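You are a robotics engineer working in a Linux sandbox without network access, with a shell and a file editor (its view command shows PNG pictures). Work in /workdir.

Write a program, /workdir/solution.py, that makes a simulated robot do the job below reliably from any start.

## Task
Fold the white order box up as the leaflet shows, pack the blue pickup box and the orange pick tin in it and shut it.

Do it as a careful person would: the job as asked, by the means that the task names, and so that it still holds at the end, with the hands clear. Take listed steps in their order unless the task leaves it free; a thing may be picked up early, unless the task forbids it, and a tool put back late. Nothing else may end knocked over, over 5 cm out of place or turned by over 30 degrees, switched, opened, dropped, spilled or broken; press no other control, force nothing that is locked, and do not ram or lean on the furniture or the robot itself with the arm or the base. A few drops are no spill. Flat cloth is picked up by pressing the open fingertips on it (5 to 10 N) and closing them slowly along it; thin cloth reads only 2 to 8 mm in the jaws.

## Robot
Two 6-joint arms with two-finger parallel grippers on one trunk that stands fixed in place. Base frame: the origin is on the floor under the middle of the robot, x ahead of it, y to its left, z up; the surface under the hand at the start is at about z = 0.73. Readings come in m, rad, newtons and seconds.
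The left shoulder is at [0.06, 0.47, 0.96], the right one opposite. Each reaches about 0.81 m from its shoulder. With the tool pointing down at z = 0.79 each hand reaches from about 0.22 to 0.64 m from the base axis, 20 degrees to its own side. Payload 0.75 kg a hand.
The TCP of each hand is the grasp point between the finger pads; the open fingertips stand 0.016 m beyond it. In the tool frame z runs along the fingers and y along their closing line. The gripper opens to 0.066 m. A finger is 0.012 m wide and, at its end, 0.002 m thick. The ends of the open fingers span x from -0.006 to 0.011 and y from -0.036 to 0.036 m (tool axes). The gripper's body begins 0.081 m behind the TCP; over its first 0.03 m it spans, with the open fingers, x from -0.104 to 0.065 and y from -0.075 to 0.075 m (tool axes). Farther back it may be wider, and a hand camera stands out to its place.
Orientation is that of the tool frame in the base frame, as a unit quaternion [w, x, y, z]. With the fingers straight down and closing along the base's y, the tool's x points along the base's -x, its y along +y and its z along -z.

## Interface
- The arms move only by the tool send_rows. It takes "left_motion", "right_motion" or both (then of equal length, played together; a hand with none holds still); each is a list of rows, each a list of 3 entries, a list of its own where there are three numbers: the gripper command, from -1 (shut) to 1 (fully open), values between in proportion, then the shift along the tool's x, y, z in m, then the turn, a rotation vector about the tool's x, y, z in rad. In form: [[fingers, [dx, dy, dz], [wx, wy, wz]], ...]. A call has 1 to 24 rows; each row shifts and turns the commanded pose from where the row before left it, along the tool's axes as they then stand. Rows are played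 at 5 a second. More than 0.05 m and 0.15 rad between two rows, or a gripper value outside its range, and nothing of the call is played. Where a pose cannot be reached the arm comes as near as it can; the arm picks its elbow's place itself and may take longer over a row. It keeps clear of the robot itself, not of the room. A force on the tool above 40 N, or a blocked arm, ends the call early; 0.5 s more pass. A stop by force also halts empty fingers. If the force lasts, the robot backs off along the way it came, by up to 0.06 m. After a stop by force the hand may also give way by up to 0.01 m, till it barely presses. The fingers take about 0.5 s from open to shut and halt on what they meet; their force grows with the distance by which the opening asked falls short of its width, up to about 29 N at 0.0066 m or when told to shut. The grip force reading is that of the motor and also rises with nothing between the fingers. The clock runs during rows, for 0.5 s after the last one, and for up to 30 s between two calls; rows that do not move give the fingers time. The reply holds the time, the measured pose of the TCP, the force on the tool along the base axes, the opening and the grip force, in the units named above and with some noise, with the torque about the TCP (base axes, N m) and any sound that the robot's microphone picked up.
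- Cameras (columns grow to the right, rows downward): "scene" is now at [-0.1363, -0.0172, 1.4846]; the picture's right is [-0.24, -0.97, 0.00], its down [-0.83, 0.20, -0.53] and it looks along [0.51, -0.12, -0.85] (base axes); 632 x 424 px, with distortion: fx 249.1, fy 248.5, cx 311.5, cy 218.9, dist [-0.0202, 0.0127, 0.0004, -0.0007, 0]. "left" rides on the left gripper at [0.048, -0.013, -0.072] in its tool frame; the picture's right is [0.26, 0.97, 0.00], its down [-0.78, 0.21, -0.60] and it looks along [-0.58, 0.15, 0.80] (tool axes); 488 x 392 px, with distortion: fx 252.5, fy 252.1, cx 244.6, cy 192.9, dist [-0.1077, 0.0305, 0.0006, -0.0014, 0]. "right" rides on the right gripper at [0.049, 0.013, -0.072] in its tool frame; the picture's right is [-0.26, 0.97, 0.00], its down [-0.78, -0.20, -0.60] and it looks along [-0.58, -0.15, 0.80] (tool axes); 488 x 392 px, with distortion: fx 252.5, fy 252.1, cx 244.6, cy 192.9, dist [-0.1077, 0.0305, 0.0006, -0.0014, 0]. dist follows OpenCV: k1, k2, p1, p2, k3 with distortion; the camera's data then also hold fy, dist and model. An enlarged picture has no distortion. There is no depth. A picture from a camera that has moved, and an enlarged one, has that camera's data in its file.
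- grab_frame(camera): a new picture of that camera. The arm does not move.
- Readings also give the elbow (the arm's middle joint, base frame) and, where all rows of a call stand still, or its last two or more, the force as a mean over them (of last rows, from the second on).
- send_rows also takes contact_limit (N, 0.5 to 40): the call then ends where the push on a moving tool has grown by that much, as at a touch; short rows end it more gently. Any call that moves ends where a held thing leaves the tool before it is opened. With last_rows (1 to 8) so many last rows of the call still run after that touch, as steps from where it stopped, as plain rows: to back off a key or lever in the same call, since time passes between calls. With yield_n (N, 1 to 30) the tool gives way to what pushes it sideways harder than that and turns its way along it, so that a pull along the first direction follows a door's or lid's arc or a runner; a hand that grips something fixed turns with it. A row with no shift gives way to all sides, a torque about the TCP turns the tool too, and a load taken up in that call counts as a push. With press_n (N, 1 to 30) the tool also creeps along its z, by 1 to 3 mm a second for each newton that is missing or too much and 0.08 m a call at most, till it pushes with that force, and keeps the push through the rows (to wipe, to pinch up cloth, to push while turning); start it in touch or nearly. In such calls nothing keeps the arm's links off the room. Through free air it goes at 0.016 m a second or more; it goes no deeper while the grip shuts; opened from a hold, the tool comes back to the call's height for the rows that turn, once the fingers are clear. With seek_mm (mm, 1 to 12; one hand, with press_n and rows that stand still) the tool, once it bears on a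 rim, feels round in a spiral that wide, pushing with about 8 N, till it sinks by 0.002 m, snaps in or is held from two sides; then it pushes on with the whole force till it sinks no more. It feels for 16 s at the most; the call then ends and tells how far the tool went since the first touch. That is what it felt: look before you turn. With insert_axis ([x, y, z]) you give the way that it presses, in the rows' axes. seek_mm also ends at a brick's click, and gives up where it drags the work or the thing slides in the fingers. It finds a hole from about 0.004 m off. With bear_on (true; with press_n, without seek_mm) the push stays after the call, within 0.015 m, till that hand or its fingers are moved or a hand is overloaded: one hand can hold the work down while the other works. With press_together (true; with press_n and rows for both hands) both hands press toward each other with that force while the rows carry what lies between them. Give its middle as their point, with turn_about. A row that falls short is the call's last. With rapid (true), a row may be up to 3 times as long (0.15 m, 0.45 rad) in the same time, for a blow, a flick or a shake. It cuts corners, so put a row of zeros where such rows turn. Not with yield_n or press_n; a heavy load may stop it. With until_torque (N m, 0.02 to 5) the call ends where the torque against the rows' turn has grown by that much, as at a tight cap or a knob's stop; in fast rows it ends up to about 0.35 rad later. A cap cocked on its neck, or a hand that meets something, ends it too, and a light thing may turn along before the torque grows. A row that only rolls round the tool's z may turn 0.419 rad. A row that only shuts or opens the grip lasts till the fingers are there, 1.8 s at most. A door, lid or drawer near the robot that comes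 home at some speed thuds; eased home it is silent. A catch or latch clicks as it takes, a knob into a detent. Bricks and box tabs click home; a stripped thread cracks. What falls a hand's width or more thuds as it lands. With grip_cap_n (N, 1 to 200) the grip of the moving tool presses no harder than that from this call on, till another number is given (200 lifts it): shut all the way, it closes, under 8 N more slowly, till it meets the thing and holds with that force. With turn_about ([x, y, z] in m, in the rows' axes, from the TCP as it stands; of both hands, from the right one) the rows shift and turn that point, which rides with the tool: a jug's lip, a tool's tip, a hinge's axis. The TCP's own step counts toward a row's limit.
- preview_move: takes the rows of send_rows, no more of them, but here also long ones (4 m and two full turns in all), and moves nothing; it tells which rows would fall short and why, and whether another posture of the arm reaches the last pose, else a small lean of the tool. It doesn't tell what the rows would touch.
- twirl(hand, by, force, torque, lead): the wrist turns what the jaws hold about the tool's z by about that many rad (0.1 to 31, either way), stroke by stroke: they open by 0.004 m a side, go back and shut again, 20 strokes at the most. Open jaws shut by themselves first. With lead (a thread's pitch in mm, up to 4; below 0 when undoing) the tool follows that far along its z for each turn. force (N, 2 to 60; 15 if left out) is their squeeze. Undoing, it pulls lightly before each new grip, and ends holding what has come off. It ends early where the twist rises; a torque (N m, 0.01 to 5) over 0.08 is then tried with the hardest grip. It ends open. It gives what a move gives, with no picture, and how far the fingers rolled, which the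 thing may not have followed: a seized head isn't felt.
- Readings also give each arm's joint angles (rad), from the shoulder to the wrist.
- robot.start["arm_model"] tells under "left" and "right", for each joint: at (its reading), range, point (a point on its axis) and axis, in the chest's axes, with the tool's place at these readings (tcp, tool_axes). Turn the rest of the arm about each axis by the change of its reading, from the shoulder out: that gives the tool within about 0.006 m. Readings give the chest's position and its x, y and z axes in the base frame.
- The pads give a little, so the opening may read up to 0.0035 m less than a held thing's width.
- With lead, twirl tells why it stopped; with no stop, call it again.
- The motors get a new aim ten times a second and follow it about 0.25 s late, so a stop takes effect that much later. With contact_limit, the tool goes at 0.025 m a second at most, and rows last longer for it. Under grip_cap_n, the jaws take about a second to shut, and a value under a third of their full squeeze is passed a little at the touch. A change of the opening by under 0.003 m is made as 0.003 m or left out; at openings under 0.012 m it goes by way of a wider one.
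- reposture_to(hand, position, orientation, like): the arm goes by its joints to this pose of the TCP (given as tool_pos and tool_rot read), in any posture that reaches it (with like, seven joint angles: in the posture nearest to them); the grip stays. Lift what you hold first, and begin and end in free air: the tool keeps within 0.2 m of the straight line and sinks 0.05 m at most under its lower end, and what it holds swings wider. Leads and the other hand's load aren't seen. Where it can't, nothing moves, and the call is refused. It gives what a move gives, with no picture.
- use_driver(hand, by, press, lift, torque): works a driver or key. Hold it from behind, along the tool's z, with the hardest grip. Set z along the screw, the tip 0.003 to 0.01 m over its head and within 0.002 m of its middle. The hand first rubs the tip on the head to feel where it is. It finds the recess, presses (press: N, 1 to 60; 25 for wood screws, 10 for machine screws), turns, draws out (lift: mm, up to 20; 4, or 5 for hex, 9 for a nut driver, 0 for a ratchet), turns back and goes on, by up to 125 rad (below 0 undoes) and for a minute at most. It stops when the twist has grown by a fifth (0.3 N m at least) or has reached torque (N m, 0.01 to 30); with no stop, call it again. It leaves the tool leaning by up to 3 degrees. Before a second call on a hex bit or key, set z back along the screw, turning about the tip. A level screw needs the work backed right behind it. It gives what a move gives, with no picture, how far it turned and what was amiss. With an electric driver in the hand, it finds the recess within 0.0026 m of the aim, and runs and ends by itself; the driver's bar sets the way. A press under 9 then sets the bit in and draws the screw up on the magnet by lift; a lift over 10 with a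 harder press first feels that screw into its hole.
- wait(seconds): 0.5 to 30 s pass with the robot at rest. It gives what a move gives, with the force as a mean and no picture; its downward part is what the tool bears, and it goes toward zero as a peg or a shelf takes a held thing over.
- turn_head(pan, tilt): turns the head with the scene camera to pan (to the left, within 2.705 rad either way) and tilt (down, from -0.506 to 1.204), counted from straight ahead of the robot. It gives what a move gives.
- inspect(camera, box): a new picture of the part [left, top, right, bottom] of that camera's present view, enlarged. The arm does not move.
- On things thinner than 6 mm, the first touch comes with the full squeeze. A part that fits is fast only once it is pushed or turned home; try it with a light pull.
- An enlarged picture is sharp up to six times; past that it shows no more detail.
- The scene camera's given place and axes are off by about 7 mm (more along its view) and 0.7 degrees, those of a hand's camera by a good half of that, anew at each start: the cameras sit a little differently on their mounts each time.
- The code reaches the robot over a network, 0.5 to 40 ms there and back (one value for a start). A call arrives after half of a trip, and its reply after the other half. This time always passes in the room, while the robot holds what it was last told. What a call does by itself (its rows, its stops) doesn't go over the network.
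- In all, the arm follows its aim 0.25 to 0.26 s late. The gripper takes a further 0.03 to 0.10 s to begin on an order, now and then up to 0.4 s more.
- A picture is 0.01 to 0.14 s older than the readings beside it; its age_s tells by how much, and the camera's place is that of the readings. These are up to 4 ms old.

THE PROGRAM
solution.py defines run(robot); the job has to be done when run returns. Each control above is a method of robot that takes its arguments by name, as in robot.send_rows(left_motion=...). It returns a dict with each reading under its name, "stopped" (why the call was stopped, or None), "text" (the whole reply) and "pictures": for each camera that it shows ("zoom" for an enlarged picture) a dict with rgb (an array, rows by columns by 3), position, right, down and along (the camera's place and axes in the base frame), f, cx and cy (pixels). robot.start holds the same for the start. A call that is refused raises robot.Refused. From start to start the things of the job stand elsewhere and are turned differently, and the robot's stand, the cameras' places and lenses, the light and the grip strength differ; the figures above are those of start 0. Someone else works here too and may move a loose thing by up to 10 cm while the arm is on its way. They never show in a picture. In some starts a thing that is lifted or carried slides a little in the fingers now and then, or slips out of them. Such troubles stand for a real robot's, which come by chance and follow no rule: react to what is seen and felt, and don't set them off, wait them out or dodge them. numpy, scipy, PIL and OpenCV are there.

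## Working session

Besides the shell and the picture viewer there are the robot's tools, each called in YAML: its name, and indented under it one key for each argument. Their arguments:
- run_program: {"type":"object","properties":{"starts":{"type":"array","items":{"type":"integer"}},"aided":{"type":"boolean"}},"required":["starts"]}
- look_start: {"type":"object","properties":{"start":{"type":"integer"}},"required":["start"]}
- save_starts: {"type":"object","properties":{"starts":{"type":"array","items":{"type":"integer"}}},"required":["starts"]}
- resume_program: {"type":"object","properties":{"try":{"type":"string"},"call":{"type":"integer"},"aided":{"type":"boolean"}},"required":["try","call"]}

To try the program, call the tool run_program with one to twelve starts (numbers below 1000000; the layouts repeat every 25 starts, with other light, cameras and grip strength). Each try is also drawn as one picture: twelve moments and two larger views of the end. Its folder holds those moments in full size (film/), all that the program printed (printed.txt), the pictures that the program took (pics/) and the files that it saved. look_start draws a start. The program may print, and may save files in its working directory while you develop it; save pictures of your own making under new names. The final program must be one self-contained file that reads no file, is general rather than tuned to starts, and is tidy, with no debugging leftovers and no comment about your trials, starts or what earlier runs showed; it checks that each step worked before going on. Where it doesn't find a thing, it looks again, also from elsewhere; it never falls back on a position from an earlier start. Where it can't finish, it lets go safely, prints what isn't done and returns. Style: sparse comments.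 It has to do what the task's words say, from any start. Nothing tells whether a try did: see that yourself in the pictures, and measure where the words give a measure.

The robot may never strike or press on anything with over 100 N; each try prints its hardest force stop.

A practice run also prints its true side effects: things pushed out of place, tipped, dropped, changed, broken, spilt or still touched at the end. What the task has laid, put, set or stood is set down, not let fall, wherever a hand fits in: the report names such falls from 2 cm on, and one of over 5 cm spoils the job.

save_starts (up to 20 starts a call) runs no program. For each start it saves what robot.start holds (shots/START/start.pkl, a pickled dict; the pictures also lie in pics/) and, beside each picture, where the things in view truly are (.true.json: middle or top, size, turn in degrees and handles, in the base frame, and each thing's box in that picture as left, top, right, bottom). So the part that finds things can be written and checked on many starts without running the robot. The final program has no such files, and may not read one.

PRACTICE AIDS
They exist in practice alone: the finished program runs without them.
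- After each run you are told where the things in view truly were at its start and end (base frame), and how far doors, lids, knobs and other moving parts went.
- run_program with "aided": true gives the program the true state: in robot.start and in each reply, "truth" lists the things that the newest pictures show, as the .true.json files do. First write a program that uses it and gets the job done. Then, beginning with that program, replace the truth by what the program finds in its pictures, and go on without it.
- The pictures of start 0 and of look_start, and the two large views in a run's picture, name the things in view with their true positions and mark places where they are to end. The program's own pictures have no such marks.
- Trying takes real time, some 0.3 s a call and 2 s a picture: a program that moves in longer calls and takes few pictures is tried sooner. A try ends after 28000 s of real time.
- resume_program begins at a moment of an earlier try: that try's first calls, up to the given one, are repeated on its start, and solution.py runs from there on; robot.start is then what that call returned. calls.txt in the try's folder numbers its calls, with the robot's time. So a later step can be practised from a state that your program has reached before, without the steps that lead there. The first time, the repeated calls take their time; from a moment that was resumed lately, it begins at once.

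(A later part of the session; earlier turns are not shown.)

```bash
cd /workdir && cat src/a_arm.py src/b_box.py
```

```text
"""Fold the order box, pack it and shut it.

Card springs back, so each crease is folded well past its final angle. The hand cameras calibrate the arms and the
scene camera on the flat blank; from then on a model of the box is fitted to the scene camera's pictures.
"""
import contextlib
import copy
import itertools
import re

import cv2
import numpy as np
from scipy.spatial.transform import Rotation as Rot

X, Y, Z = np.eye(3)
DEG, MM = np.pi / 180, 0.001
TABLE = 0.73
JAWS = 0.066
TIP = np.array([0.003, 0, 0.016])
UPPER, FORE, HAND, CRANK = 0.3058, 0.3, np.array([0.003, 0, 0.216]), 0.196
FLANGE = np.array([[0, 0, 1.0], [0, 1, 0], [-1, 0, 0]])
LOW = np.array([-3.05, -1.81, 0.04, -3.05, -1.83, -3.05])
HIGH = np.array([3.05, 1.22, 3.10, 3.05, 2.19, 3.05])
STIFFNESS = np.array([77, 210, 190, 38, 60, 15])
EFFORT = np.array([3, 3, 3, 0.8, 1.2, 0.3])
# Corners of the hand's rail, camera, mount and wrist, from the fingertips.
HULL = np.array([[x, y, z] for xs, y0, zs in (((-25, 19), 75, (-97, -124)), ((45, 62), 22, (-86, -108)),
                                              ((-53, -107), 30, (-121, -156)), ((-38, 32), 35, (-216, -250)))
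                 for x in xs for y in (-y0, y0) for z in zs]) * MM


class Failed(Exception):
    pass


def sin(degrees):
    return np.sin(degrees * DEG)


def cos(degrees):
    return np.cos(degrees * DEG)


def unit(v):
    return np.asarray(v, float) / np.linalg.norm(v)


def rotv(v):
    return cv2.Rodrigues(np.asarray(v, float))[0]


def logr(R):
    return Rot.from_matrix(R).as_rotvec()


def frame(z, y):
    z = unit(z)
    y = unit(y - np.dot(y, z) * z)
    return np.column_stack([np.cross(y, z), y, z])


class Pose:
    """Point between the fingertips, tool axes, jaw opening, and the push wanted at a point of the tool."""

    def __init__(self, p, R, w=JAWS, F=(0, 0, 0), at=(0, 0, 0)):
        self.p, self.R, self.w = np.array(p, float), R, w
        self.F, self.at = np.array(F, float), np.array(at, float)

    def but(self, **changes):
        return Pose(**{**vars(self), **changes})

    def up(self, height):
        return self.but(p=self.p + height * Z, F=(0, 0, 0))

    def back(self, way):
        return self.but(p=self.p - way * self.R[:, 2], F=(0, 0, 0))

    def toward(self, other, t):
        def mix(a, b):
            return a + (b - a) * t
        return Pose(mix(self.p, other.p), self.R @ rotv(logr(self.R.T @ other.R) * t), mix(self.w, other.w),
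                    mix(self.F, other.F), mix(self.at, other.at))


class Arm:
    def __init__(self, name, start):
        self.name = name
        self.side = 1 if name == 'left' else -1
        self.shoulder = np.array([0.06, 0.47 * self.side, 0.96])
        self.trim = np.array([0, -0.004, -0.001, 0.007, -0.002, -0.003])
        self.q, self.offset = np.zeros((2, 6))
        self.home = Pose([0.3, 0.1 + 0.38 * self.side, 0.94], frame([0, -self.side * sin(20), -cos(20)], self.side * X))
        self.read(start)
        self.settle(self.opening)

    def read(self, reply):
        R = Rot.from_quat(np.roll(reply[self.name + '_tool_rot'], -1)).as_matrix()
        q = self.ik(reply[self.name + '_tool_pos'] + R @ TIP, R)[0] + self.offset
        self.went, self.q = np.clip((q - self.q) / 0.006, -1, 1), q
        self.tip, self.R = self.fk(q)[:2]
        self.opening, self.squeeze = reply[self.name + '_opening'], reply[self.name + '_grasp_force']

    def settle(self, w):
        """The commanded pose is the measured one."""
        self.aim, self.command = Pose(self.tip, self.R, w), self.tcp(self.q - self.offset)
        self.target = self.easy = self.q
        self.band, self.slack, self.run, self.load, self.bias = np.zeros((5, 6))

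    def correct(self, change):
        """The joints truly stand so much farther than was thought."""
        self.offset, self.q, self.target = self.offset + change, self.q + change, self.target + change
        self.tip, self.R = self.fk(self.q)[:2]
        self.aim = Pose(*self.fk(self.target)[:2], self.aim.w)

    def chain(self, q):
        R, p, axes, points = np.eye(3), self.shoulder, [], []
        links = (0 * X, UPPER * (X * np.sin(CRANK) + Z * np.cos(CRANK)), 0 * X, FORE * X, 0 * X, FLANGE @ HAND)
        for axis, angle, link in zip((Z, Y, Y, X, Y, X), q - [0, 0, np.pi / 2, 0, 0, 0], links):
            axes.append(R @ axis)
            points.append(p)
            R = R @ rotv(axis * angle)
            p = p + R @ link
        return p, R @ FLANGE, np.array(axes), np.array(points)

    def fk(self, q):
        p, R, axes, points = self.chain(q)
        return p, R, np.vstack([np.cross(axes, p - points).T, axes.T])

    def tcp(self, q):
        p, R = self.chain(q)[:2]
        return Pose(p - R @ TIP, R)

    def ik(self, p, R):
        d = p - R @ HAND - self.shoulder
        reach = np.linalg.norm(d)
        far = np.clip(reach, 0.05, UPPER + FORE - 1e-4)
        yaw, rise = np.arctan2(d[1], d[0]), np.arcsin(d[2] / reach)
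        upper, fore = (np.arccos((a * a + far * far - b * b) / (2 * a * far)) for a, b in ((UPPER, FORE), (FORE, UPPER)))
        shoulder, slope = np.pi / 2 - rise - upper - CRANK, fore - rise
        M = (rotv(Z * yaw) @ rotv(Y * slope)).T @ R @ FLANGE.T
        return np.array([yaw, shoulder, slope + np.pi / 2 - shoulder, np.arctan2(M[1, 0], -M[2, 0]),
                         np.arccos(np.clip(M[0, 0], -1, 1)), np.arctan2(M[0, 1], M[0, 2])]), reach

    def room(self, poses):
        """How comfortably the arm gets through these poses: under 0 it doesn't, 1 is ample."""
        worst, before = 1.0, None
        for pose in poses:
            q, reach = self.ik(pose.p, pose.R)
            q, hull = q - self.offset, pose.p + HULL @ pose.R.T
            plate = np.maximum(hull[:, 0] - 0.205, hull[:, 2] - 0.84).min()
            jump = before is not None and np.abs(q - before).max() > 2.5
            worst = min(worst, (0.592 - reach) / 0.05, (reach - 0.17) / 0.05, (np.minimum(q - LOW, HIGH - q).min() - 0.05) / 0.3,
                        (q[4] - 0.25) / 0.4, plate / 0.02, -1 if jump else 1)
            before = q
        return worst

    def row(self, pose):
        """One row to the pose, with what the soft joints need on top for their friction and for the push."""
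        q, reach = self.ik(pose.p, pose.R)
        far = reach - 0.45
        band = np.array([4.2, 11 + 28 * far, 5.2, 1.5, 1.5, 2]) / 1000
        sag = np.array([0, -55 * far, 44 * far + 220 * far ** 2, 0, 0, 0]) / 1000
        load = self.fk(q)[2].T @ np.r_[pose.F, np.cross(pose.R @ pose.at, pose.F)] / STIFFNESS
        self.slack = np.clip(self.slack + (q - self.target + load - self.load) / 0.002, -1, 1)
        self.run = np.where(self.run * (q - self.target) < 0, 0, self.run) + q - self.target
        self.target, self.load, self.aim, self.band = q, load, pose, band
        self.easy = q + band * self.slack + load + self.bias
        was, goal = self.command, self.tcp(np.clip(self.easy + sag + self.trim - self.offset, LOW, HIGH))
        shift, turn = was.R.T @ (goal.p - was.p), logr(was.R.T @ goal.R)
        share = 1 / max(1, np.linalg.norm(shift) / 0.049, np.linalg.norm(turn) / 0.148)
        self.command = was.toward(goal, share)
        return [float(np.clip(2 * pose.w / JAWS - 1, -1, 1)), (shift * share).tolist(), (turn * share).tolist()]

    def push(self):
        """The force that the tool puts on the work, from how far the joints are held back; smooth joints count most."""
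        J = self.fk(self.q)[2]
        J = J[:3] + np.cross(J[3:].T, self.R @ self.aim.at).T
        doubt = STIFFNESS * (0.004 + self.band * (1 - np.abs(self.went)))
        return np.linalg.lstsq(J.T / doubt[:, None], STIFFNESS * (self.easy - self.q - self.band * self.went) / doubt, rcond=None)[0]

    def learn(self):
        moved = np.abs(self.run) > 0.012
        change = 0.6 * (moved | (np.arange(6) > 2)) * np.clip(self.target - self.q, -0.015, 0.015)
        self.trim, self.easy = self.trim + change, self.easy - change
        self.target = self.q

    def lean_in(self):
        """Push harder where the work holds the hand back."""
        self.bias = np.clip(self.bias + 0.6 * (self.target - self.q), -EFFORT / STIFFNESS, EFFORT / STIFFNESS)

    def route(self, goal, height):
        """Over to the goal by the joints, with the fingertips at least this high."""
        ends = [e.up(max(0, height - e.p[2])) for e in (self.aim, goal)]
        qs = [self.ik(e.p, e.R)[0] for e in ends]
        count = int(max(np.abs(qs[1] - qs[0]).max() / 0.12, np.linalg.norm(ends[1].p - ends[0].p) / 0.036)) + 1
        way = []
        for t in np.linspace(0, 1, count + 1):
            pose = Pose(*self.fk(qs[0] + (qs[1] - qs[0]) * t)[:2], ends[0].toward(ends[1], t).w)
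            way.append(pose.up(max(0, height - pose.p[2])))
        return way + [goal]

    def parked(self):
        return np.linalg.norm(self.home.p - self.aim.p) < 0.003 and self.aim.w == JAWS

    def finger(self, p, least=0, out=None):
        """Shut fingers set on a point, leaning toward their shoulder as far as the reach asks."""
        out = unit((p - self.shoulder) * [1, 1, 0]) if out is None else out
        for lean in range(least, 60, 2):
            z = out * sin(lean) - Z * cos(lean)
            if np.linalg.norm(p - HAND[2] * z - self.shoulder) < 0.565:
                break
        return Pose(p + Z * 0.005 * sin(lean), frame(z, np.cross(Z, out)), 0.0)


class Motion:
    def __init__(self, robot):
        self.robot, self.clicks = robot, 0
        self.left, self.right = self.arms = [Arm(name, robot.start) for name in ('left', 'right')]

    def take(self, reply):
        for arm in self.arms:
            arm.read(reply)
        self.clicks += sum(line.count('click') for line in reply['text'].splitlines() if 'heard' in line)
        return reply

    def play(self, poses, anyway=False, **options):
        before = [dict(vars(arm)) for arm in self.arms]
        call = {arm.name + '_motion': [arm.row(pose) for pose in way] for arm, way in poses.items()}
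        text = self.robot.preview_move(**call)['text']
        if 'would fall short' in text and not anyway:
            for arm, state in zip(self.arms, before):
                vars(arm).update(state)
            raise Failed(text)
        return self.take(self.robot.send_rows(**call, **options))['stopped']

    def move(self, ways, step=0.035, turn=0.125, free=False, **options):
        """Take the hands through their poses; free says that they end in the open, where their lag can be learnt."""
        rows = {}
        for arm, way in ways.items():
            rows[arm], a = [], arm.aim
            for b in way:
                count = int(np.ceil(max(np.linalg.norm(b.p - a.p) / step, np.linalg.norm(logr(a.R.T @ b.R)) / turn,
                                        np.linalg.norm(b.F - a.F) / 4, 1) - 1e-6))
                rows[arm] += [a.toward(b, (i + 1) / count) for i in range(count)]
                a = b
        while any(rows.values()):
            count = min(24, max(map(len, rows.values())))
            poses = {arm: (way + [way[-1] if way else arm.aim] * count)[:count] for arm, way in rows.items()}
            stop = self.play(poses, **options)
            if stop:
                count = min(count, int(re.search(r'row (\d+)', stop + ' row 1').group(1)))
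                aims = {arm: poses[arm][count - 1] if arm in poses else arm.aim for arm in self.arms}
                for arm in self.arms:
                    arm.settle(aims[arm].w)
                if 'left the tool' not in stop:
                    raise Failed(stop)
                self.say('(left the tool)')  #D
                rows = {arm: [aims[arm]] + rows.get(arm, [])[count:] for arm in self.arms}
            else:
                rows = {arm: way[count:] for arm, way in rows.items()}
        if free:
            for arm in ways:
                arm.learn()

    def go(self, arm, *way, **options):
        self.move({arm: way}, **options)

    def travel(self, arm, goal, height=TABLE + 0.085):
        self.go(arm, *arm.route(goal, height), goal, free=True)

    def grip(self, arm, pose, cap=200):
        """Shut the jaws, wait till they rest, and tell their opening."""
        for _ in range(6):
            was = arm.opening
            self.go(arm, *[pose.but(w=0)] * 4, grip_cap_n=cap)
            if was - arm.opening < 0.0005 and arm.squeeze > 4:
                break
        return arm.opening

    def release(self, arm, pose, w):
        for _ in range(3):
            self.go(arm, *[pose.but(w=w)] * 2, grip_cap_n=200)
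            if arm.opening > w - 0.004:
                return
        raise Failed(f'the {arm.name} jaws did not open')

    def park(self, *arms):
        """Take hands aside, out of the scene camera's way, with their cameras toward the box."""
        self.move({arm: arm.route(arm.home, max(TABLE + 0.1, arm.aim.p[2])) for arm in arms or self.arms if not arm.parked()}, free=True)


def mirrored(half):
    return half + [(-u, v) for u, v in half[::-1]]


# name: the panel it hangs on, a point of its crease, the way out from that, its outline (mm, on the flat blank)
PANELS = {
    'floor': (None, (0, 0), (0, 1), mirrored([(91.5, -98.3), (91.5, 94.9)])),
    'front wall': ('floor', (0, -98.3), (0, -1), mirrored([(91.5, -148.3), (91.5, -98.3)])),
    'wall top': ('front wall', (0, -148.3), (0, -1), mirrored([(90, -155.2), (90, -148.3)])),
    'inner wall': ('wall top', (0, -155.2), (0, -1), mirrored([(33, -202), (34, -205), (67, -205), (68, -202), (86, -202), (88.5, -155.2)])),
    'back wall': ('floor', (0, 94.9), (0, 1), mirrored([(91.5, 94.9), (91.5, 144.8)])),
    'lid': ('back wall', (0, 144.8), (0, 1), mirrored([(87.5, 144.8), (87.5, 328)])),
    'lid flap': ('lid', (0, 328), (0, 1), mirrored([(83, 328), (71, 370)]))}
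for side, s in (('left', -1), ('right', 1)):
    for name, parent, crease, out, outline in (
            ('side', 'floor', (91.5, 0), (1, 0), [(91.5, -95), (141.8, -95), (141.8, 91.4), (91.5, 91.4)]),
            ('front ear', side + ' side', (0, -95), (0, -1), [(94, -153.5), (129.5, -153.5), (139.5, -133.5), (139.5, -95), (94, -95)]),
            ('back ear', side + ' side', (0, 91.4), (0, 1), [(94, 91.4), (139.5, 91.4), (139.5, 129), (129.5, 149), (94, 149)]),
            ('lid wing', 'lid', (87.3, 0), (1, 0), [(87.3, 151), (98, 154.5), (108, 163), (118, 178), (128.5, 197), (128.5, 305.5), (87.3, 321.5)])):
        PANELS[f'{side} {name}'] = parent, (s * crease[0], crease[1]), (s * out[0], out[1]), [(s * u, v) for u, v in outline[::s]]
NAMES = list(PANELS)
HALF = 1.5


def fold(angles):
    """Where each panel lies in the box's frame: a turn and a shift (mm) for its points on the flat blank."""
    places = {None: (np.eye(3), HALF * Z)}
    for name, (parent, crease, out, _) in PANELS.items():
        (R, t), Q, o = places[parent], rotv(np.array([out[1], -out[0], 0]) * angles.get(name, 0) * DEG), np.array([*crease, 0])
        places[name] = R @ Q, t + R @ (o - Q @ o)
    return [np.array([places[name][k] for name in NAMES]) for k in (0, 1)]


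def outline_points(step=3.5):
    """Points along the panels' outlines: the panel, the place, the way along, and whether it is a cut edge."""
    rows = []
    for i, name in enumerate(NAMES):
        corners = np.array(PANELS[name][3], float)
        for a, b in zip(corners, np.roll(corners, -1, 0)):
            count = int(np.linalg.norm(b - a) / step)
            rows += [(i, *(a + (b - a) * (k + 0.5) / count), 0, *unit(b - a), 0) for k in range(count)]
    rows = np.array(rows)
    outlines = [np.float32(panel[3]) for panel in PANELS.values()]
    cut = [all(cv2.pointPolygonTest(outline, (u + dv, v - du), False) < 0 for outline in outlines) for _, u, v, _, du, dv, _ in rows]
    return rows[:, 0].astype(int), rows[:, 1:4], rows[:, 4:], np.array(cut)


OWNER, POINTS, ALONG, CUT = outline_points()


class Box:
    """Where the box's floor lies, and how far each crease is folded (degrees)."""

    def __init__(self, c, yaw, angles=None):
        self.c, self.yaw, self.B = np.array([c[0], c[1], TABLE]), yaw, rotv(Z * yaw)
        self.angles = {**dict.fromkeys(NAMES, 0.0), **(angles or {})}

    def at(self, u, v, z=0.0):
        return self.c + self.B @ np.array([u, v, z]) * MM

    def but(self, angles):
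        return Box(self.c, self.yaw, {**self.angles, **angles})

    def bent(self, back, lid):
        return self.but({'back wall': back, 'lid': lid})

    def lid(self, u, s, n=0.0):
        """A point by the lid, and the lid's axes: across it, along it from its crease, and off its inner face."""
        back = self.angles['back wall']
        L = self.B @ rotv(X * (back + self.angles['lid']) * DEG)
        return self.at(0, 94.9 + 50 * cos(back), HALF + 50 * sin(back)) + L @ [u, s, n] * MM, L

    def stages(self, goal, count):
        return [Box(self.c + (goal.c - self.c) * t, self.yaw + (goal.yaw - self.yaw) * t, self.angles) for t in np.linspace(0, 1, count)]

    def place(self, owner, points, folded=None):
        """Where points of the flat blank now lie; owner tells their panels."""
        R, t = folded or fold(self.angles)
        return self.c + (np.einsum('nij,nj->ni', R[owner], points) + t[owner]) @ self.B.T * MM
```

```bash
cd /workdir && cat src/f_lid.py src/g_job.py dev/aid.py
```

```text
class Lid(Tray):
    """Steps 6 to 8 of the leaflet."""

    def on_flap(self, box, flap, w=0.0, r=12):
        """Jaws on the faces of the lid's flap, leaning toward the left arm."""
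        way = np.array([0, cos(flap), sin(flap)])
        p, L = box.lid(*([0, 183.2, 0] + r * way))
        return Pose(p, L @ frame(sin(25) * X - cos(25) * way, np.cross(way, X)), w)

    def on_front(self, box, tilt=0, w=0.0):
        """Jaws on the faces of the front wall, with the tray tipped on that wall's foot."""
        Q, foot = rotv(box.B @ X * tilt * DEG), box.at(0, -100)
        return Pose(foot + Q @ (box.at(-40, -95, 24) - foot), Q @ frame(box.B @ [sin(25), 0, -cos(25)], box.B @ Y), w)

    def take_card(self, arm, pose, what):
        self.go(arm, *[pose.but(w=w) for w in (JAWS, 0.04, 0.02)], step=0.02, grip_cap_n=200)
        if not 0.001 < self.grip(arm, pose) < 0.005:
            raise Failed(f'the {what} was not gripped')

    def look_lid(self, *more):
        return self.look({name: self.box.angles[name] for name in ('back wall', 'lid', *more)})

    def take_flap(self):
        wide = self.on_flap(self.box, self.box.angles['lid flap'], JAWS)
        self.travel(self.left, wide.back(0.06), max(wide.back(0.06).p[2], self.box.lid(0, 215)[0][2]))
        self.take_card(self.left, wide, 'flap')

    def carry(self, goal, r=12):
        """Swing the box round by its flap, and let go of it."""
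        arm, flap = self.left, self.box.angles['lid flap']
        self.go(arm, *[self.on_flap(b, flap, r=r) for b in self.box.stages(goal, 16)], free=True)
        self.box = Box(goal.c, goal.yaw, self.box.angles)
        for _ in range(2):
            off = np.clip(goal.c - self.look_lid().c, -0.03, 0.03)
            if np.linalg.norm(off) < 0.006:
                break
            self.go(arm, *[arm.aim.but(p=arm.aim.p + off)] * 2, step=0.012)
            self.box = moved(self.box, off)
        self.release(arm, arm.aim, 0.045)
        self.go(arm, arm.aim.back(0.05), arm.aim.back(0.05).up(max(0, self.box.lid(0, 215)[0][2] - arm.aim.back(0.05).p[2])))

    def turn(self, goal):
        self.take_flap()
        self.carry(goal)

    def raise_lid(self, goal):
        """Stand the back wall and the lid up, and turn the box to the goal by the flap."""
        box, arm, other = self.box, self.left, self.right
        names = 'back wall', 'lid', 'lid flap'  #D

        def at(back, lid, flap=0, r=12):
            return self.on_flap(box.bent(back, lid), flap, r=r)
        take, hold = at(10, 0).but(p=box.at(0, 327, 84), w=JAWS), self.on_front(box)
        self.move({arm: arm.route(take.back(0.06), TABLE + 0.09), other: other.route(hold.but(w=0.045).up(0.05), TABLE + 0.085)}, free=True)
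        self.go(other, hold.but(w=0.045), free=True, step=0.015)
        self.go(other, hold.but(w=0.03), hold.but(w=0.015), grip_cap_n=200)
        if not 0.005 < self.grip(other, hold) < 0.013:
            raise Failed('the front wall was not gripped')
        self.go(other, *[self.on_front(box, t) for t in (3, 6, 10, 14, 14)])
        take = take.but(p=take.p + (other.tip - other.aim.p) @ box.B @ Y * box.B @ Y)
        self.take_card(arm, take, 'flap')
        self.say('gripped', *names)  #D
        self.move({arm: [arm.aim.toward(at(13, 7), t) for t in (0.25, 0.5, 0.75, 1, 1)], other: [self.on_front(box, t) for t in (10, 6, 3, 0, -2)]})
        box = Box(box.at(0, (other.tip - other.aim.p) @ box.B @ Y / MM), box.yaw, box.angles)
        self.go(arm, *[at(t, 7 + (t - 13) / 7, 0, 14 + t / 12) for t in range(20, 93, 8)], at(92, 25, 0, 21))
        self.say('A', *names)  #D
        self.go(arm, *[at(92 - 50 * t, 25 + 65 * t, -20 * t, 21 - 12 * t) for t in np.linspace(0.15, 1, 7)])
        self.box = box.bent(80, 40)
        for _ in range(3):
            seen = self.look({'back wall': 44, 'lid': 86, 'lid flap': -18})
            if seen.angles['lid'] > 80:
                break
            self.go(arm, *[arm.aim.but(p=arm.aim.p + np.clip(seen.bent(42, 90).lid(0, 183.2)[0] - seen.lid(0, 183.2)[0], -0.015, 0.015))] * 2)
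        r = (arm.tip - seen.lid(0, 183.2)[0]) @ -arm.R[:, 2] / cos(25) / MM
        self.say('r', round(r))  #D
        r = np.clip(r, -10, 30)
        self.go(arm, at(44, 68, 0, r), at(44, 53, 0, r), free=True)
        self.go(other, hold)
        self.release(other, hold, 0.03)
        self.go(other, hold.but(w=0.03).up(0.04), other.finger(box.at(0, -200, 80), 26).but(w=0.03))
        self.park(other)
        self.box = box.bent(44, 53)
        self.carry(goal, r)

    def on_wing(self, box, s, angle, w=0.0):
        """Jaws on the faces of a wing, from its upper end."""
        way = np.array([s * cos(angle), 0, sin(angle)])
        p, L = box.lid(*([87.3 * s, 140, 0] + 17 * way))
        return Pose(p, L @ frame(-cos(62) * way - sin(62) * Y, np.cross(way, Y)), w)

    def round_wing(self, box, s, u, n, w, push=(0, 0)):
        """Jaws across the lid's edge: their middle so far out from the wing's crease and off the lid."""
        p, L = box.lid((87.3 + u) * s, 110, n)
        return Pose(p, L @ frame([-s * cos(20), -sin(20), 0], s * Z), w * MM, -L @ [s * push[0], 0, push[1]])

    def fold_wings(self):
        """Roll the wings in by their faces; then, while one hand holds the lid, the other pinches a wing flat on it."""
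        box, hand = self.box, {-1: self.left, 1: self.right}
        now = {s: box.angles[SIDE[s] + ' lid wing'] for s in hand}
        names = 'back wall', 'lid', 'left lid wing', 'right lid wing'  #D
        wide = {hand[s]: self.on_wing(box, s, now[s], JAWS) for s in hand}
        self.move({arm: arm.route(pose.back(0.055), pose.back(0.07).p[2]) for arm, pose in wide.items()}, free=True)
        for arm, pose in wide.items():
            self.take_card(arm, pose, 'wing')
        self.say('taken', *names)  #D
        box = box.bent(42, 52) if box.angles['back wall'] + box.angles['lid'] < 90 else box
        for s, angle in ((1, 60), (-1, 60), (1, 140), (1, 75), (-1, 140), (-1, 75)):
            self.move({hand[k]: [self.on_wing(box, k, t) for t in np.linspace(now[k], angle if k == s else now[k], 8)] for k in hand})
            now[s] = angle
        self.say('rolled', *names)  #D
        for s in hand:
            arm, other = hand[s], hand[-s]
            self.release(arm, self.on_wing(box, s, 70), 0.03)
            self.go(arm, arm.aim.back(0.045), self.round_wing(box, s, 50, 10, 42).up(0.07), self.round_wing(box, s, 35, 10, 42), free=True)
            self.say('beside', *names)  #D
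            hold = other.aim.but(F=0 * Z)
            self.against(arm, [self.round_wing(box, s, u, 10, 40, push) for u, push in (
                (24, (0, 0)), (14, (0, 0)), (6, (2, 0)), (-2, (3, 0)), (-10, (4, 1)), (-18, (4, 2)), (-25, (3, 3)), (-25, (3, 3)))], other, hold)
            self.say('round', *names)  #D
            self.against(arm, [self.round_wing(box, s, -25, n, w, (push, 0)) for n, w, push in ((9, 28, 2), (6, 18, 1), (3, 8, 0), (2, 0, 0))], other, hold)
            if not 0.0015 < self.grip(arm, arm.aim) < 0.012:
                raise Failed('a wing was not pinched flat')
            self.say('pinched', *names)  #D
        for s, arm in hand.items():
            self.go(arm, *[self.round_wing(box, s, *at) for at in ((-25, 8, 20), (-23, 13, 34), (-12, 14, 38), (4, 13, 42), (40, 12, 45))])

    def fold_flap(self):
        """Fold the flap in while the other hand pins the floor."""
        box, arm, other = self.box, self.left, self.right
        hold = self.hold(other, box.at(35, -10, 3), 10, 36, -box.B @ X)
        self.travel(other, hold.up(0.015), TABLE + 0.09)
        self.go(other, hold.up(0), hold, step=0.008)
        self.take_flap()
        self.go(arm, *[self.on_flap(box, t) for t in np.linspace(box.angles['lid flap'], 116, 12)], self.on_flap(box, 116))
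        self.say('folded', 'back wall', 'lid', 'lid flap')  #D
        self.go(arm, *[self.on_flap(box, t) for t in np.linspace(105, 56, 5)])
        self.go(other, hold.up(0), hold.up(0.09))
        self.park(other)
        self.box = box.but({'lid flap': 56})

    def shut(self):
        """One hand brings the lid down and backs the box; the other tucks the flap in."""
        box, left, right = self.box, self.left, self.right
        stop = right.finger(box.at(0, -104, 28), 50, box.B @ Y)
        names = 'back wall', 'lid', 'left lid wing', 'right lid wing', 'lid flap'  #D

        def behind(v, push=0):
            across = box.B @ [0, -sin(48), cos(48)]
            return Pose(box.at(0, v, 32) + across * JAWS / 2, frame(box.B @ [0, -cos(48), -sin(48)], -across), JAWS, -push * box.B @ Y, Y * JAWS / 2)

        def tuck(gape, s, tilt, push=0, press=0):
            """One fingertip on the lid, so far from its crease; the other hangs over the flap."""
            p, L = box.bent(88, 92 - gape).lid(0, s, -HALF)
            across = L @ [0, cos(tilt), sin(tilt)]
            return Pose(p + across * JAWS / 2, frame(L @ [0, -sin(tilt), cos(tilt)], across), JAWS, -push * L @ Y - press * Z)
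        self.move({left: left.route(behind(260), TABLE + 0.09), right: right.route(stop.back(0.015), TABLE + 0.09)}, free=True)
        self.go(right, stop, step=0.008)
        self.against(left, [behind(v, 0 if v > 190 else 4) for v in (220, 195, 180, 165, 150, 135, 120, 110, 102, 97, 97)], right, stop)
        self.say('lowered', *names)  #D
        over = tuck(32, 155, 32)
        self.go(right, stop.back(0.05), tuck(32, 240, 38).up(0.02), tuck(32, 200, 34).up(0.04), over.up(0.04), over.up(0.018), free=True)
        self.go(right, over, tuck(22, 155, 22), step=0.012)
        for way in ([(21, 140, 20, 1), (20, 132, 18, 4), (19, 124, 17, 7)], [(18, 118, 16, 8), (17, 117, 16, 8)],
                    [(gape, 117, 16, 8, 2) for gape in (14, 12, 10)],
                    [(10, 121, 16, 3, 2), (10, 127, 16, 0, 2), (10, 134, 16, -1.5, 2), (10, 140, 16, -1.5, 2)], [(9, 140, 8, -1, 2), (7, 140, 0, 0, 3)]):
            self.move({right: [tuck(*step) for step in way], left: [behind(97 + 4 * (step[3] < 1), max(step[3], 0)) for step in way]})
            self.say('tuck', way[-1][0], *names)  #D
        self.go(left, behind(150).up(0.06))
        self.go(right, tuck(3, 140, -4, 0, 4), tuck(0, 140, -7, 0, 6), *[tuck(0, 140, -7, 0, 16)] * 2)
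        self.go(right, tuck(0, 140, -7), tuck(0, 140, -7).up(0.08))


# name: size (m), where it goes in the tray (mm)
GOODS = {'blue pickup box': ((0.1, 0.052, 0.021), (-28, -15)), 'orange pick tin': ((0.059, 0.041, 0.017), (38, -20))}
ROLLED = {'front wall': 89.5, 'wall top': 81, 'inner wall': 98, 'left side': 88.6, 'right side': 88.6,
          'left front ear': 89.6, 'right front ear': 89.6}
# Where the box has to lie for both hands to reach their work, the slack in that, and how it is brought there.
FOR_SIDES = Box((0.435, 0.12), 12 * DEG), (9, 15, 3.5), Tray.shift, ([(0, 230), (30, 170), (40, 120)], [(0, -170), (-40, -170), (0, -125)])
FOR_TRAY = Box((0.392, 0.11), -3 * DEG), (9, 15, 3.5), Tray.shift, ([(0, 200)], [(0, -175)])
FOR_WINGS = Box((0.34, 0.015), -90 * DEG), (22, 22, 7), Lid.turn
FOR_SHUTTING = Box((0.372, 0.04), -5 * DEG), (22, 20, 8), Lid.turn


class Job(Lid):
    def pack(self, name, centre, yaw):
        arm, box, grips = self.right, self.box, []
        size, (u, v) = GOODS[name]
        for lean, flip, again in itertools.product((0, 10, -10, 20, -20, 30, -30), (0, 180), (90, 270)):
            hand = frame([sin(lean), 0, -cos(lean)], Y)
            take = Pose(centre + Z * (0.006 - size[2] / 2), rotv(Z * (yaw + flip * DEG)) @ hand)
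            put = Pose(box.at(u, v, 9), box.B @ rotv(Z * again * DEG) @ hand, 0.0)
            way = [take.up(0.11).toward(put.up(0.11), t) for t in np.linspace(0, 1, 8)]
            swing = np.linalg.norm(logr(take.R.T @ put.R))
            grips.append((min(arm.room([take, *way, put]), 0.4) - 0.002 * abs(lean) - 0.03 * swing, take, put))
        _, take, put = max(grips, key=lambda grip: grip[0])
        self.travel(arm, take.up(0.05), TABLE + 0.1)
        self.go(arm, take, free=True, step=0.015)
        self.go(arm, *[take.but(w=0)] * 8, grip_cap_n=12)
        self.say('held', arm.squeeze)  #D
        self.go(arm, take.but(w=0).up(0.08), put.up(0.085), put.up(0.02), free=True)
        self.go(arm, put.up(-0.002), put.up(-0.002), step=0.006)
        self.release(arm, put, size[1] + 0.012)
        self.go(arm, arm.aim.up(0.09))

    def clear(self):
        """Let go of everything and lift the hands."""
        for arm in self.arms:
            arm.bias = np.zeros(6)
        here = {arm: Pose(arm.tip, arm.R, min(JAWS, arm.opening + 0.016)) for arm in self.arms if not arm.parked()}
        for ways in ({arm: [pose] * 5 for arm, pose in here.items()},
                     {arm: [pose.back(0.03).up(0.01), pose.back(0.04).up(0.06)] for arm, pose in here.items() if pose.p[2] < 1.0}):
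            with contextlib.suppress(Failed):
                self.move(ways, grip_cap_n=200, anyway=True)
        for arm in here:
            pose = arm.tcp(arm.q - arm.offset)
            with contextlib.suppress(self.robot.Refused):
                self.take(self.robot.reposture_to(hand=arm.name, position=pose.p.tolist(), orientation=np.roll(Rot.from_matrix(pose.R).as_quat(), 1).tolist()))
                arm.settle(arm.aim.w)
                arm.command = pose

    def attempt(self, step, *more):
        try:
            step(*more)
        except Failed as trouble:
            print('starting over:', str(trouble)[:160])
            self.trace(trouble)  #D
            self.clear()
        self.park()

    def bring(self, goal, slack, step, *more):
        """Have the box at the goal, within the slack (mm, mm, degrees)."""
        for _ in range(5):
            if (np.abs(np.r_[(self.box.c - goal.c)[:2] / MM, (self.box.yaw - goal.yaw) / DEG]) < slack).all():
                return
            self.attempt(step, self, goal, *more)
            self.look_lid() if self.fixed else self.look()
        raise Failed('the box could not be brought into reach')

    def until(self, wanted, place, step, *more):
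        """Do a step till its creases are seen to stand as wanted: the least and the usual angle of each."""
        for _ in range(4):
            self.bring(*place)
            self.attempt(step, *more)
            self.look({**{name: self.box.angles[name] for name in ('back wall', 'lid') if self.fixed}, **{name: usual for name, (_, usual) in wanted.items()}})
            if all(self.box.angles[name] >= least for name, (least, _) in wanted.items()):
                return
        raise Failed('not folded: ' + ', '.join(wanted))

    def survey(self):
        self.park()
        self.box = self.find_blank()
        self.bring(*FOR_SIDES)
        self.box = self.calibrate(self.box)
        self.park()
        self.look()

    def make_sides(self):
        for step, angles in ((self.pry, (4.5, 8)), (self.sweep, (66, 70))):
            for s in (1, -1):
                self.until({SIDE[s] + ' side': angles}, FOR_SIDES, step, s)

    def make_ears(self):
        for e in (1, -1):
            self.until({f'{SIDE[s]} {END[e]} ear': (78, 88) for s in (1, -1)}, FOR_TRAY, self.ears, e, (1, -1))
        self.bring(*FOR_TRAY)

    def make_front(self):
        self.tip_tray()
        self.roll()
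        self.park()
        if not self.clicks:
            self.look(ROLLED)
            raise Failed('the tabs of the front wall did not click in')
        self.box, self.fixed = self.box.but(ROLLED), tuple(ROLLED)
        self.look({'left back ear': 88, 'right back ear': 88})

    def make_lid(self):
        self.raise_lid(FOR_WINGS[0])
        self.park()
        self.look_lid()

    def make_wings(self):
        self.until({SIDE[s] + ' lid wing': (88, 98) for s in (1, -1)}, FOR_WINGS, self.fold_wings)

    def make_flap(self):
        def fold_and_carry():
            self.fold_flap()
            self.carry(FOR_SHUTTING[0])
        self.until({'lid flap': (48, 57)}, FOR_WINGS, fold_and_carry)
        self.bring(*FOR_SHUTTING)

    def fill(self):
        for name in GOODS:
            self.pack(name, *self.find(name))
            self.park()
            self.look()

    def close(self):
        self.shut()
        self.park()
        self.look({'back wall': 88, 'lid': 93, 'lid flap': 86})

    def work(self):
        for stage in (self.survey, self.make_sides, self.make_ears, self.make_front, self.make_lid, self.make_wings, self.make_flap, self.fill, self.close):
            if self.begin(stage): continue  #D
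            stage()


def run(robot):
    job = Job(robot)
    try:
        job.work()
    except Failed as trouble:
        print('Not done:', str(trouble)[:200])
        job.trace(trouble)  #D
        job.clear()
    finally:  #D
        job.save()  #D



import pickle, time, traceback
np.set_printoptions(precision=3, suppress=True, linewidth=200)
USE_TRUTH = True
RESUME = STOP = None
class Truth:
    def __init__(s, start):
        s.T = {}; s.fresh = set(); s.yaw = 0; s.c = None; s.add(start)
    def add(s, r):
        if 'truth' not in r: return
        T = {t['name'].replace('white order box ', ''): t for t in r['truth']}
        s.T.update(T); s.fresh = set(T)
        pts = [(T[k][f], uv) for k, f, uv in (('inside', 'top', (0, 0)), ('white order box', 'centre', (0, -1.7)), ('left side', 'pivot', (-91.5, -1.7)),
               ('right side', 'pivot', (91.5, -1.7)), ('front wall', 'pivot', (0, -98.3)), ('back wall', 'pivot', (0, 94.9))) if k in T]
        if not pts: return
        P, Q = np.array([p[:2] for p, _ in pts]), np.array([q for _, q in pts]) / 1000
        s.z = np.mean([p[2] for p, _ in pts]) + 0.0015
        yaws = [T[k]['yaw'] * DEG for k in ('inside', 'white order box') if k in T]
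        a = yaws[0] if yaws else s.yaw
        if np.ptp(Q, axis=0).max() > 0.09:
            p, q = P - P.mean(0), Q - Q.mean(0)
            b = np.arctan2((q[:, 0] * p[:, 1] - q[:, 1] * p[:, 0]).sum(), (p * q).sum())
            a = b if not yaws or abs(a - b) < 0.6 * DEG else a
        s.yaw, s.c = a, np.r_[(P - Q @ rotv(Z * a)[:2, :2].T).mean(0), TABLE]
    def box(s):
        return Box(s.c, s.yaw, {k: v['now'] for k, v in s.T.items() if 'now' in v})
class Spy:
    def __init__(s, robot, T): s.robot, s.T, s.start, s.Refused, s.calls, s.time = robot, T, robot.start, robot.Refused, 0, 0
    def __getattr__(s, k):
        def f(**kw):
            r = getattr(s.robot, k)(**kw); s.T.add(r); s.calls += 1; s.time = r.get('time_s', s.time)
            for l in r.get('text', '').splitlines():
                if 'heard' in l: print('  ', l[:80])
            return r
        return f
SHORT = {n: ''.join(w[0] for w in n.split()).upper() for n in NAMES}
Plain = Job
class Job(Plain):
    def __init__(s, robot):
        s.T = Truth(robot.start); s.log = []; s.states = {}; s.moves = []; s.mock = type(robot).__name__ == 'Mock'; s.line = ''
        spy = Spy(robot, s.T)
        if RESUME: spy.start = dict(spy.start, pictures={c: spy.grab_frame(camera=c)['pictures'][c] for c in ('scene', 'left', 'right')})
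        if RESUME and 'left_tool_pos' not in spy.start: spy.start = {**spy.wait(seconds=0.5), 'pictures': spy.start['pictures']}
        super().__init__(spy)
    def keep(s, tag, data): s.log.append((tag, data, s.T.box() if s.T.c is not None else None, set(s.T.fresh), dict(s.T.T)))
    def say(s, tag, *things):
        names = [t for t in things if isinstance(t, str) and t in PANELS]
        if names and s.T.c is not None: s.robot.grab_frame(camera='scene')
        t = [(f"{SHORT[t]}{s.T.T[t]['now']:.0f}" if t in s.T.fresh else '?') if isinstance(t, str) and t in PANELS else t for t in things]
        print(f' {tag}', *t, 'w%.0f/%.0f' % (s.left.opening * 1000, s.right.opening * 1000), end=';')
    def trace(s, e):
        print('  at', s.robot.calls, [f'{x.name}:{x.lineno}' for x in traceback.extract_tb(e.__traceback__)][1:])
        if not s.mock:
            for c in ('left', 'right'): s.robot.grab_frame(camera=c)
            if hasattr(s, 'box'): s.zoom(np.vstack(corners(s.box)))
    def take(s, reply):
        r = super().take(reply); f = [x for x in traceback.extract_stack() if x.name not in ('take', 'play', 'move', 'go', 'against', 'travel', 'both')][-1]
        s.moves.append((s.robot.calls, f'{f.name}:{f.lineno}', reply.get('stopped'), [(a.tip, a.R, a.opening, a.squeeze, a.aim.p, a.aim.R, a.aim.w, a.push()) for a in s.arms], dict(vars(s.box)) if hasattr(s, 'box') else None))
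        return r
    def begin(s, stage):
        global RESUME
        if isinstance(RESUME, list): RESUME = min(RESUME, key=lambda st: np.abs(st['arms'][0]['q'] - st['arms'][0]['offset'] - s.left.q).sum() + np.abs(st['arms'][1]['q'] - st['arms'][1]['offset'] - s.right.q).sum())
        if RESUME:
            if stage.__name__ != RESUME['stage']: return True
            s.restore(RESUME); RESUME = None
        s.states[stage.__name__] = s.state(stage.__name__)
        if stage.__name__ == STOP: raise Failed('stop')
    def restore(s, st):
        s.box = Box(*st['box']); s.fix, s.fixed, s.calibrated, s.gauge = st['fix'], st['fixed'], True, st['gauge']; s.robot.calls += st['calls']; s.T.T = st['T']; s.T.c, s.T.yaw = st['Tc']
        for a, v, (gp, gR, tp, tR, hid) in zip(s.arms, st['arms'], st['cameras']):
            vars(a).update({k: Pose(**x) if isinstance(x, dict) else x for k, x in v.items()})
            c = s.cameras[a]; c.given = c.given.seen_from(gp, gR); c.true = c.given.seen_from(tp, tR); c.true.hidden = hid
        vars(s).update(st.get('more', {}))
    def state(s, stage):
        if not s.calibrated: return None
        return copy.deepcopy(dict(stage=stage, calls=s.robot.calls, box=(s.box.c, s.box.yaw, s.box.angles), fix=s.fix, fixed=s.fixed, gauge=getattr(s, 'gauge', (np.eye(3), 0, 0, 0)), T=s.T.T, Tc=(s.T.c, s.T.yaw),
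            arms=[{k: vars(x) if isinstance(x, Pose) else x for k, x in vars(a).items()} for a in s.arms],
            cameras=[(c.given.p, c.given.R, c.true.p, c.true.R, c.true.hidden) for c in s.cameras.values()]))
    def save(s):
        def plain(x):
            if isinstance(x, View): return dict(kind='view', K=x.K, p=x.p, R=x.R, rgb=x.rgb, hidden=x.hidden)
            if isinstance(x, Box): return dict(kind='box', c=x.c, yaw=x.yaw, angles=x.angles)
            if isinstance(x, Arm): return x.name
            return type(x)(map(plain, x)) if isinstance(x, (list, tuple)) else x
        pickle.dump(plain(s.log), open('log.pkl', 'wb')); pickle.dump((s.states, s.moves), open('state.pkl', 'wb'))
    def find_blank(s):
        if s.mock: return s.T.box()
        b = super().find_blank(); s.show('found', b, ()); return b
    def calibrate(s, box):
        if s.mock: s.calibrated = True; return box
        b = super().calibrate(box); s.show('calibrated', b, ())
        if s.T.c is not None: t = s.T.box(); s.gauge = rotv(Z * (b.yaw - t.yaw)), t.c, b.c, b.yaw - t.yaw
        return b
    def true(s):
        t = s.T.box(); R, a, b, turn = getattr(s, 'gauge', (np.eye(3), 0, 0, 0))
        return Box(b + R @ (t.c - a), t.yaw + turn, t.angles)
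    def show(s, tag, b, names):
        text = f"\n[{s.robot.calls}] {tag}{b.c[0]*1000:.0f} {b.c[1]*1000:.0f} {b.yaw/DEG:.0f} " + ' '.join(f'{SHORT[n]}{b.angles[n]:.0f}' for n in names)
        if s.T.c is not None:
            t = s.true(); e = np.r_[(b.c - t.c)[:2] * 1000, (b.yaw - t.yaw) / DEG]
            if np.abs(e * [1, 1, 2]).max() > 3: text += ' ERR %.0f %.0f %.1f' % tuple(e)
            text += ''.join(f' !{SHORT[n]}{t.angles[n]:.0f}{b.angles[n]-t.angles[n]:+.0f}' for n in NAMES if n in s.T.fresh and abs(b.angles[n] - t.angles[n]) > (3.5 if n in names else 9))
        print(text, end=';')
    def look(s, changes=None):
        changes = changes or {}
        if s.mock: s.box = s.box.but(changes); return s.box
        was = s.box
        try: super().look(changes)
        except Failed:
            print(' LOST', end='')
            if not (USE_TRUTH and s.T.c is not None): raise
        finally: s.keep('look', (s.views, was, changes, s.fixed if s.calibrated else NAMES, s.robot.calls))
        s.show('', s.box, changes)
        if min(s.shares) < 0.6: print(s.shares, end='')
        if USE_TRUTH and s.fixed and s.T.c is not None:
            t = s.true(); s.box = Box(t.c, t.yaw, {**s.box.angles, **{n: t.angles[n] for n in s.T.fresh if n in PANELS}})
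        return s.box
    def find(s, name):
        if not s.mock:
            view = s.zoom(np.array([s.T.T[n]['centre'] for n in GOODS]), 0.1); s.keep('goods', (view, name))
        t = s.T.T[name]; R, a, b, turn = getattr(s, 'gauge', (np.eye(3), 0, 0, 0))
        return b + R @ (np.array(t['centre']) - a), t['yaw'] * DEG + turn
```

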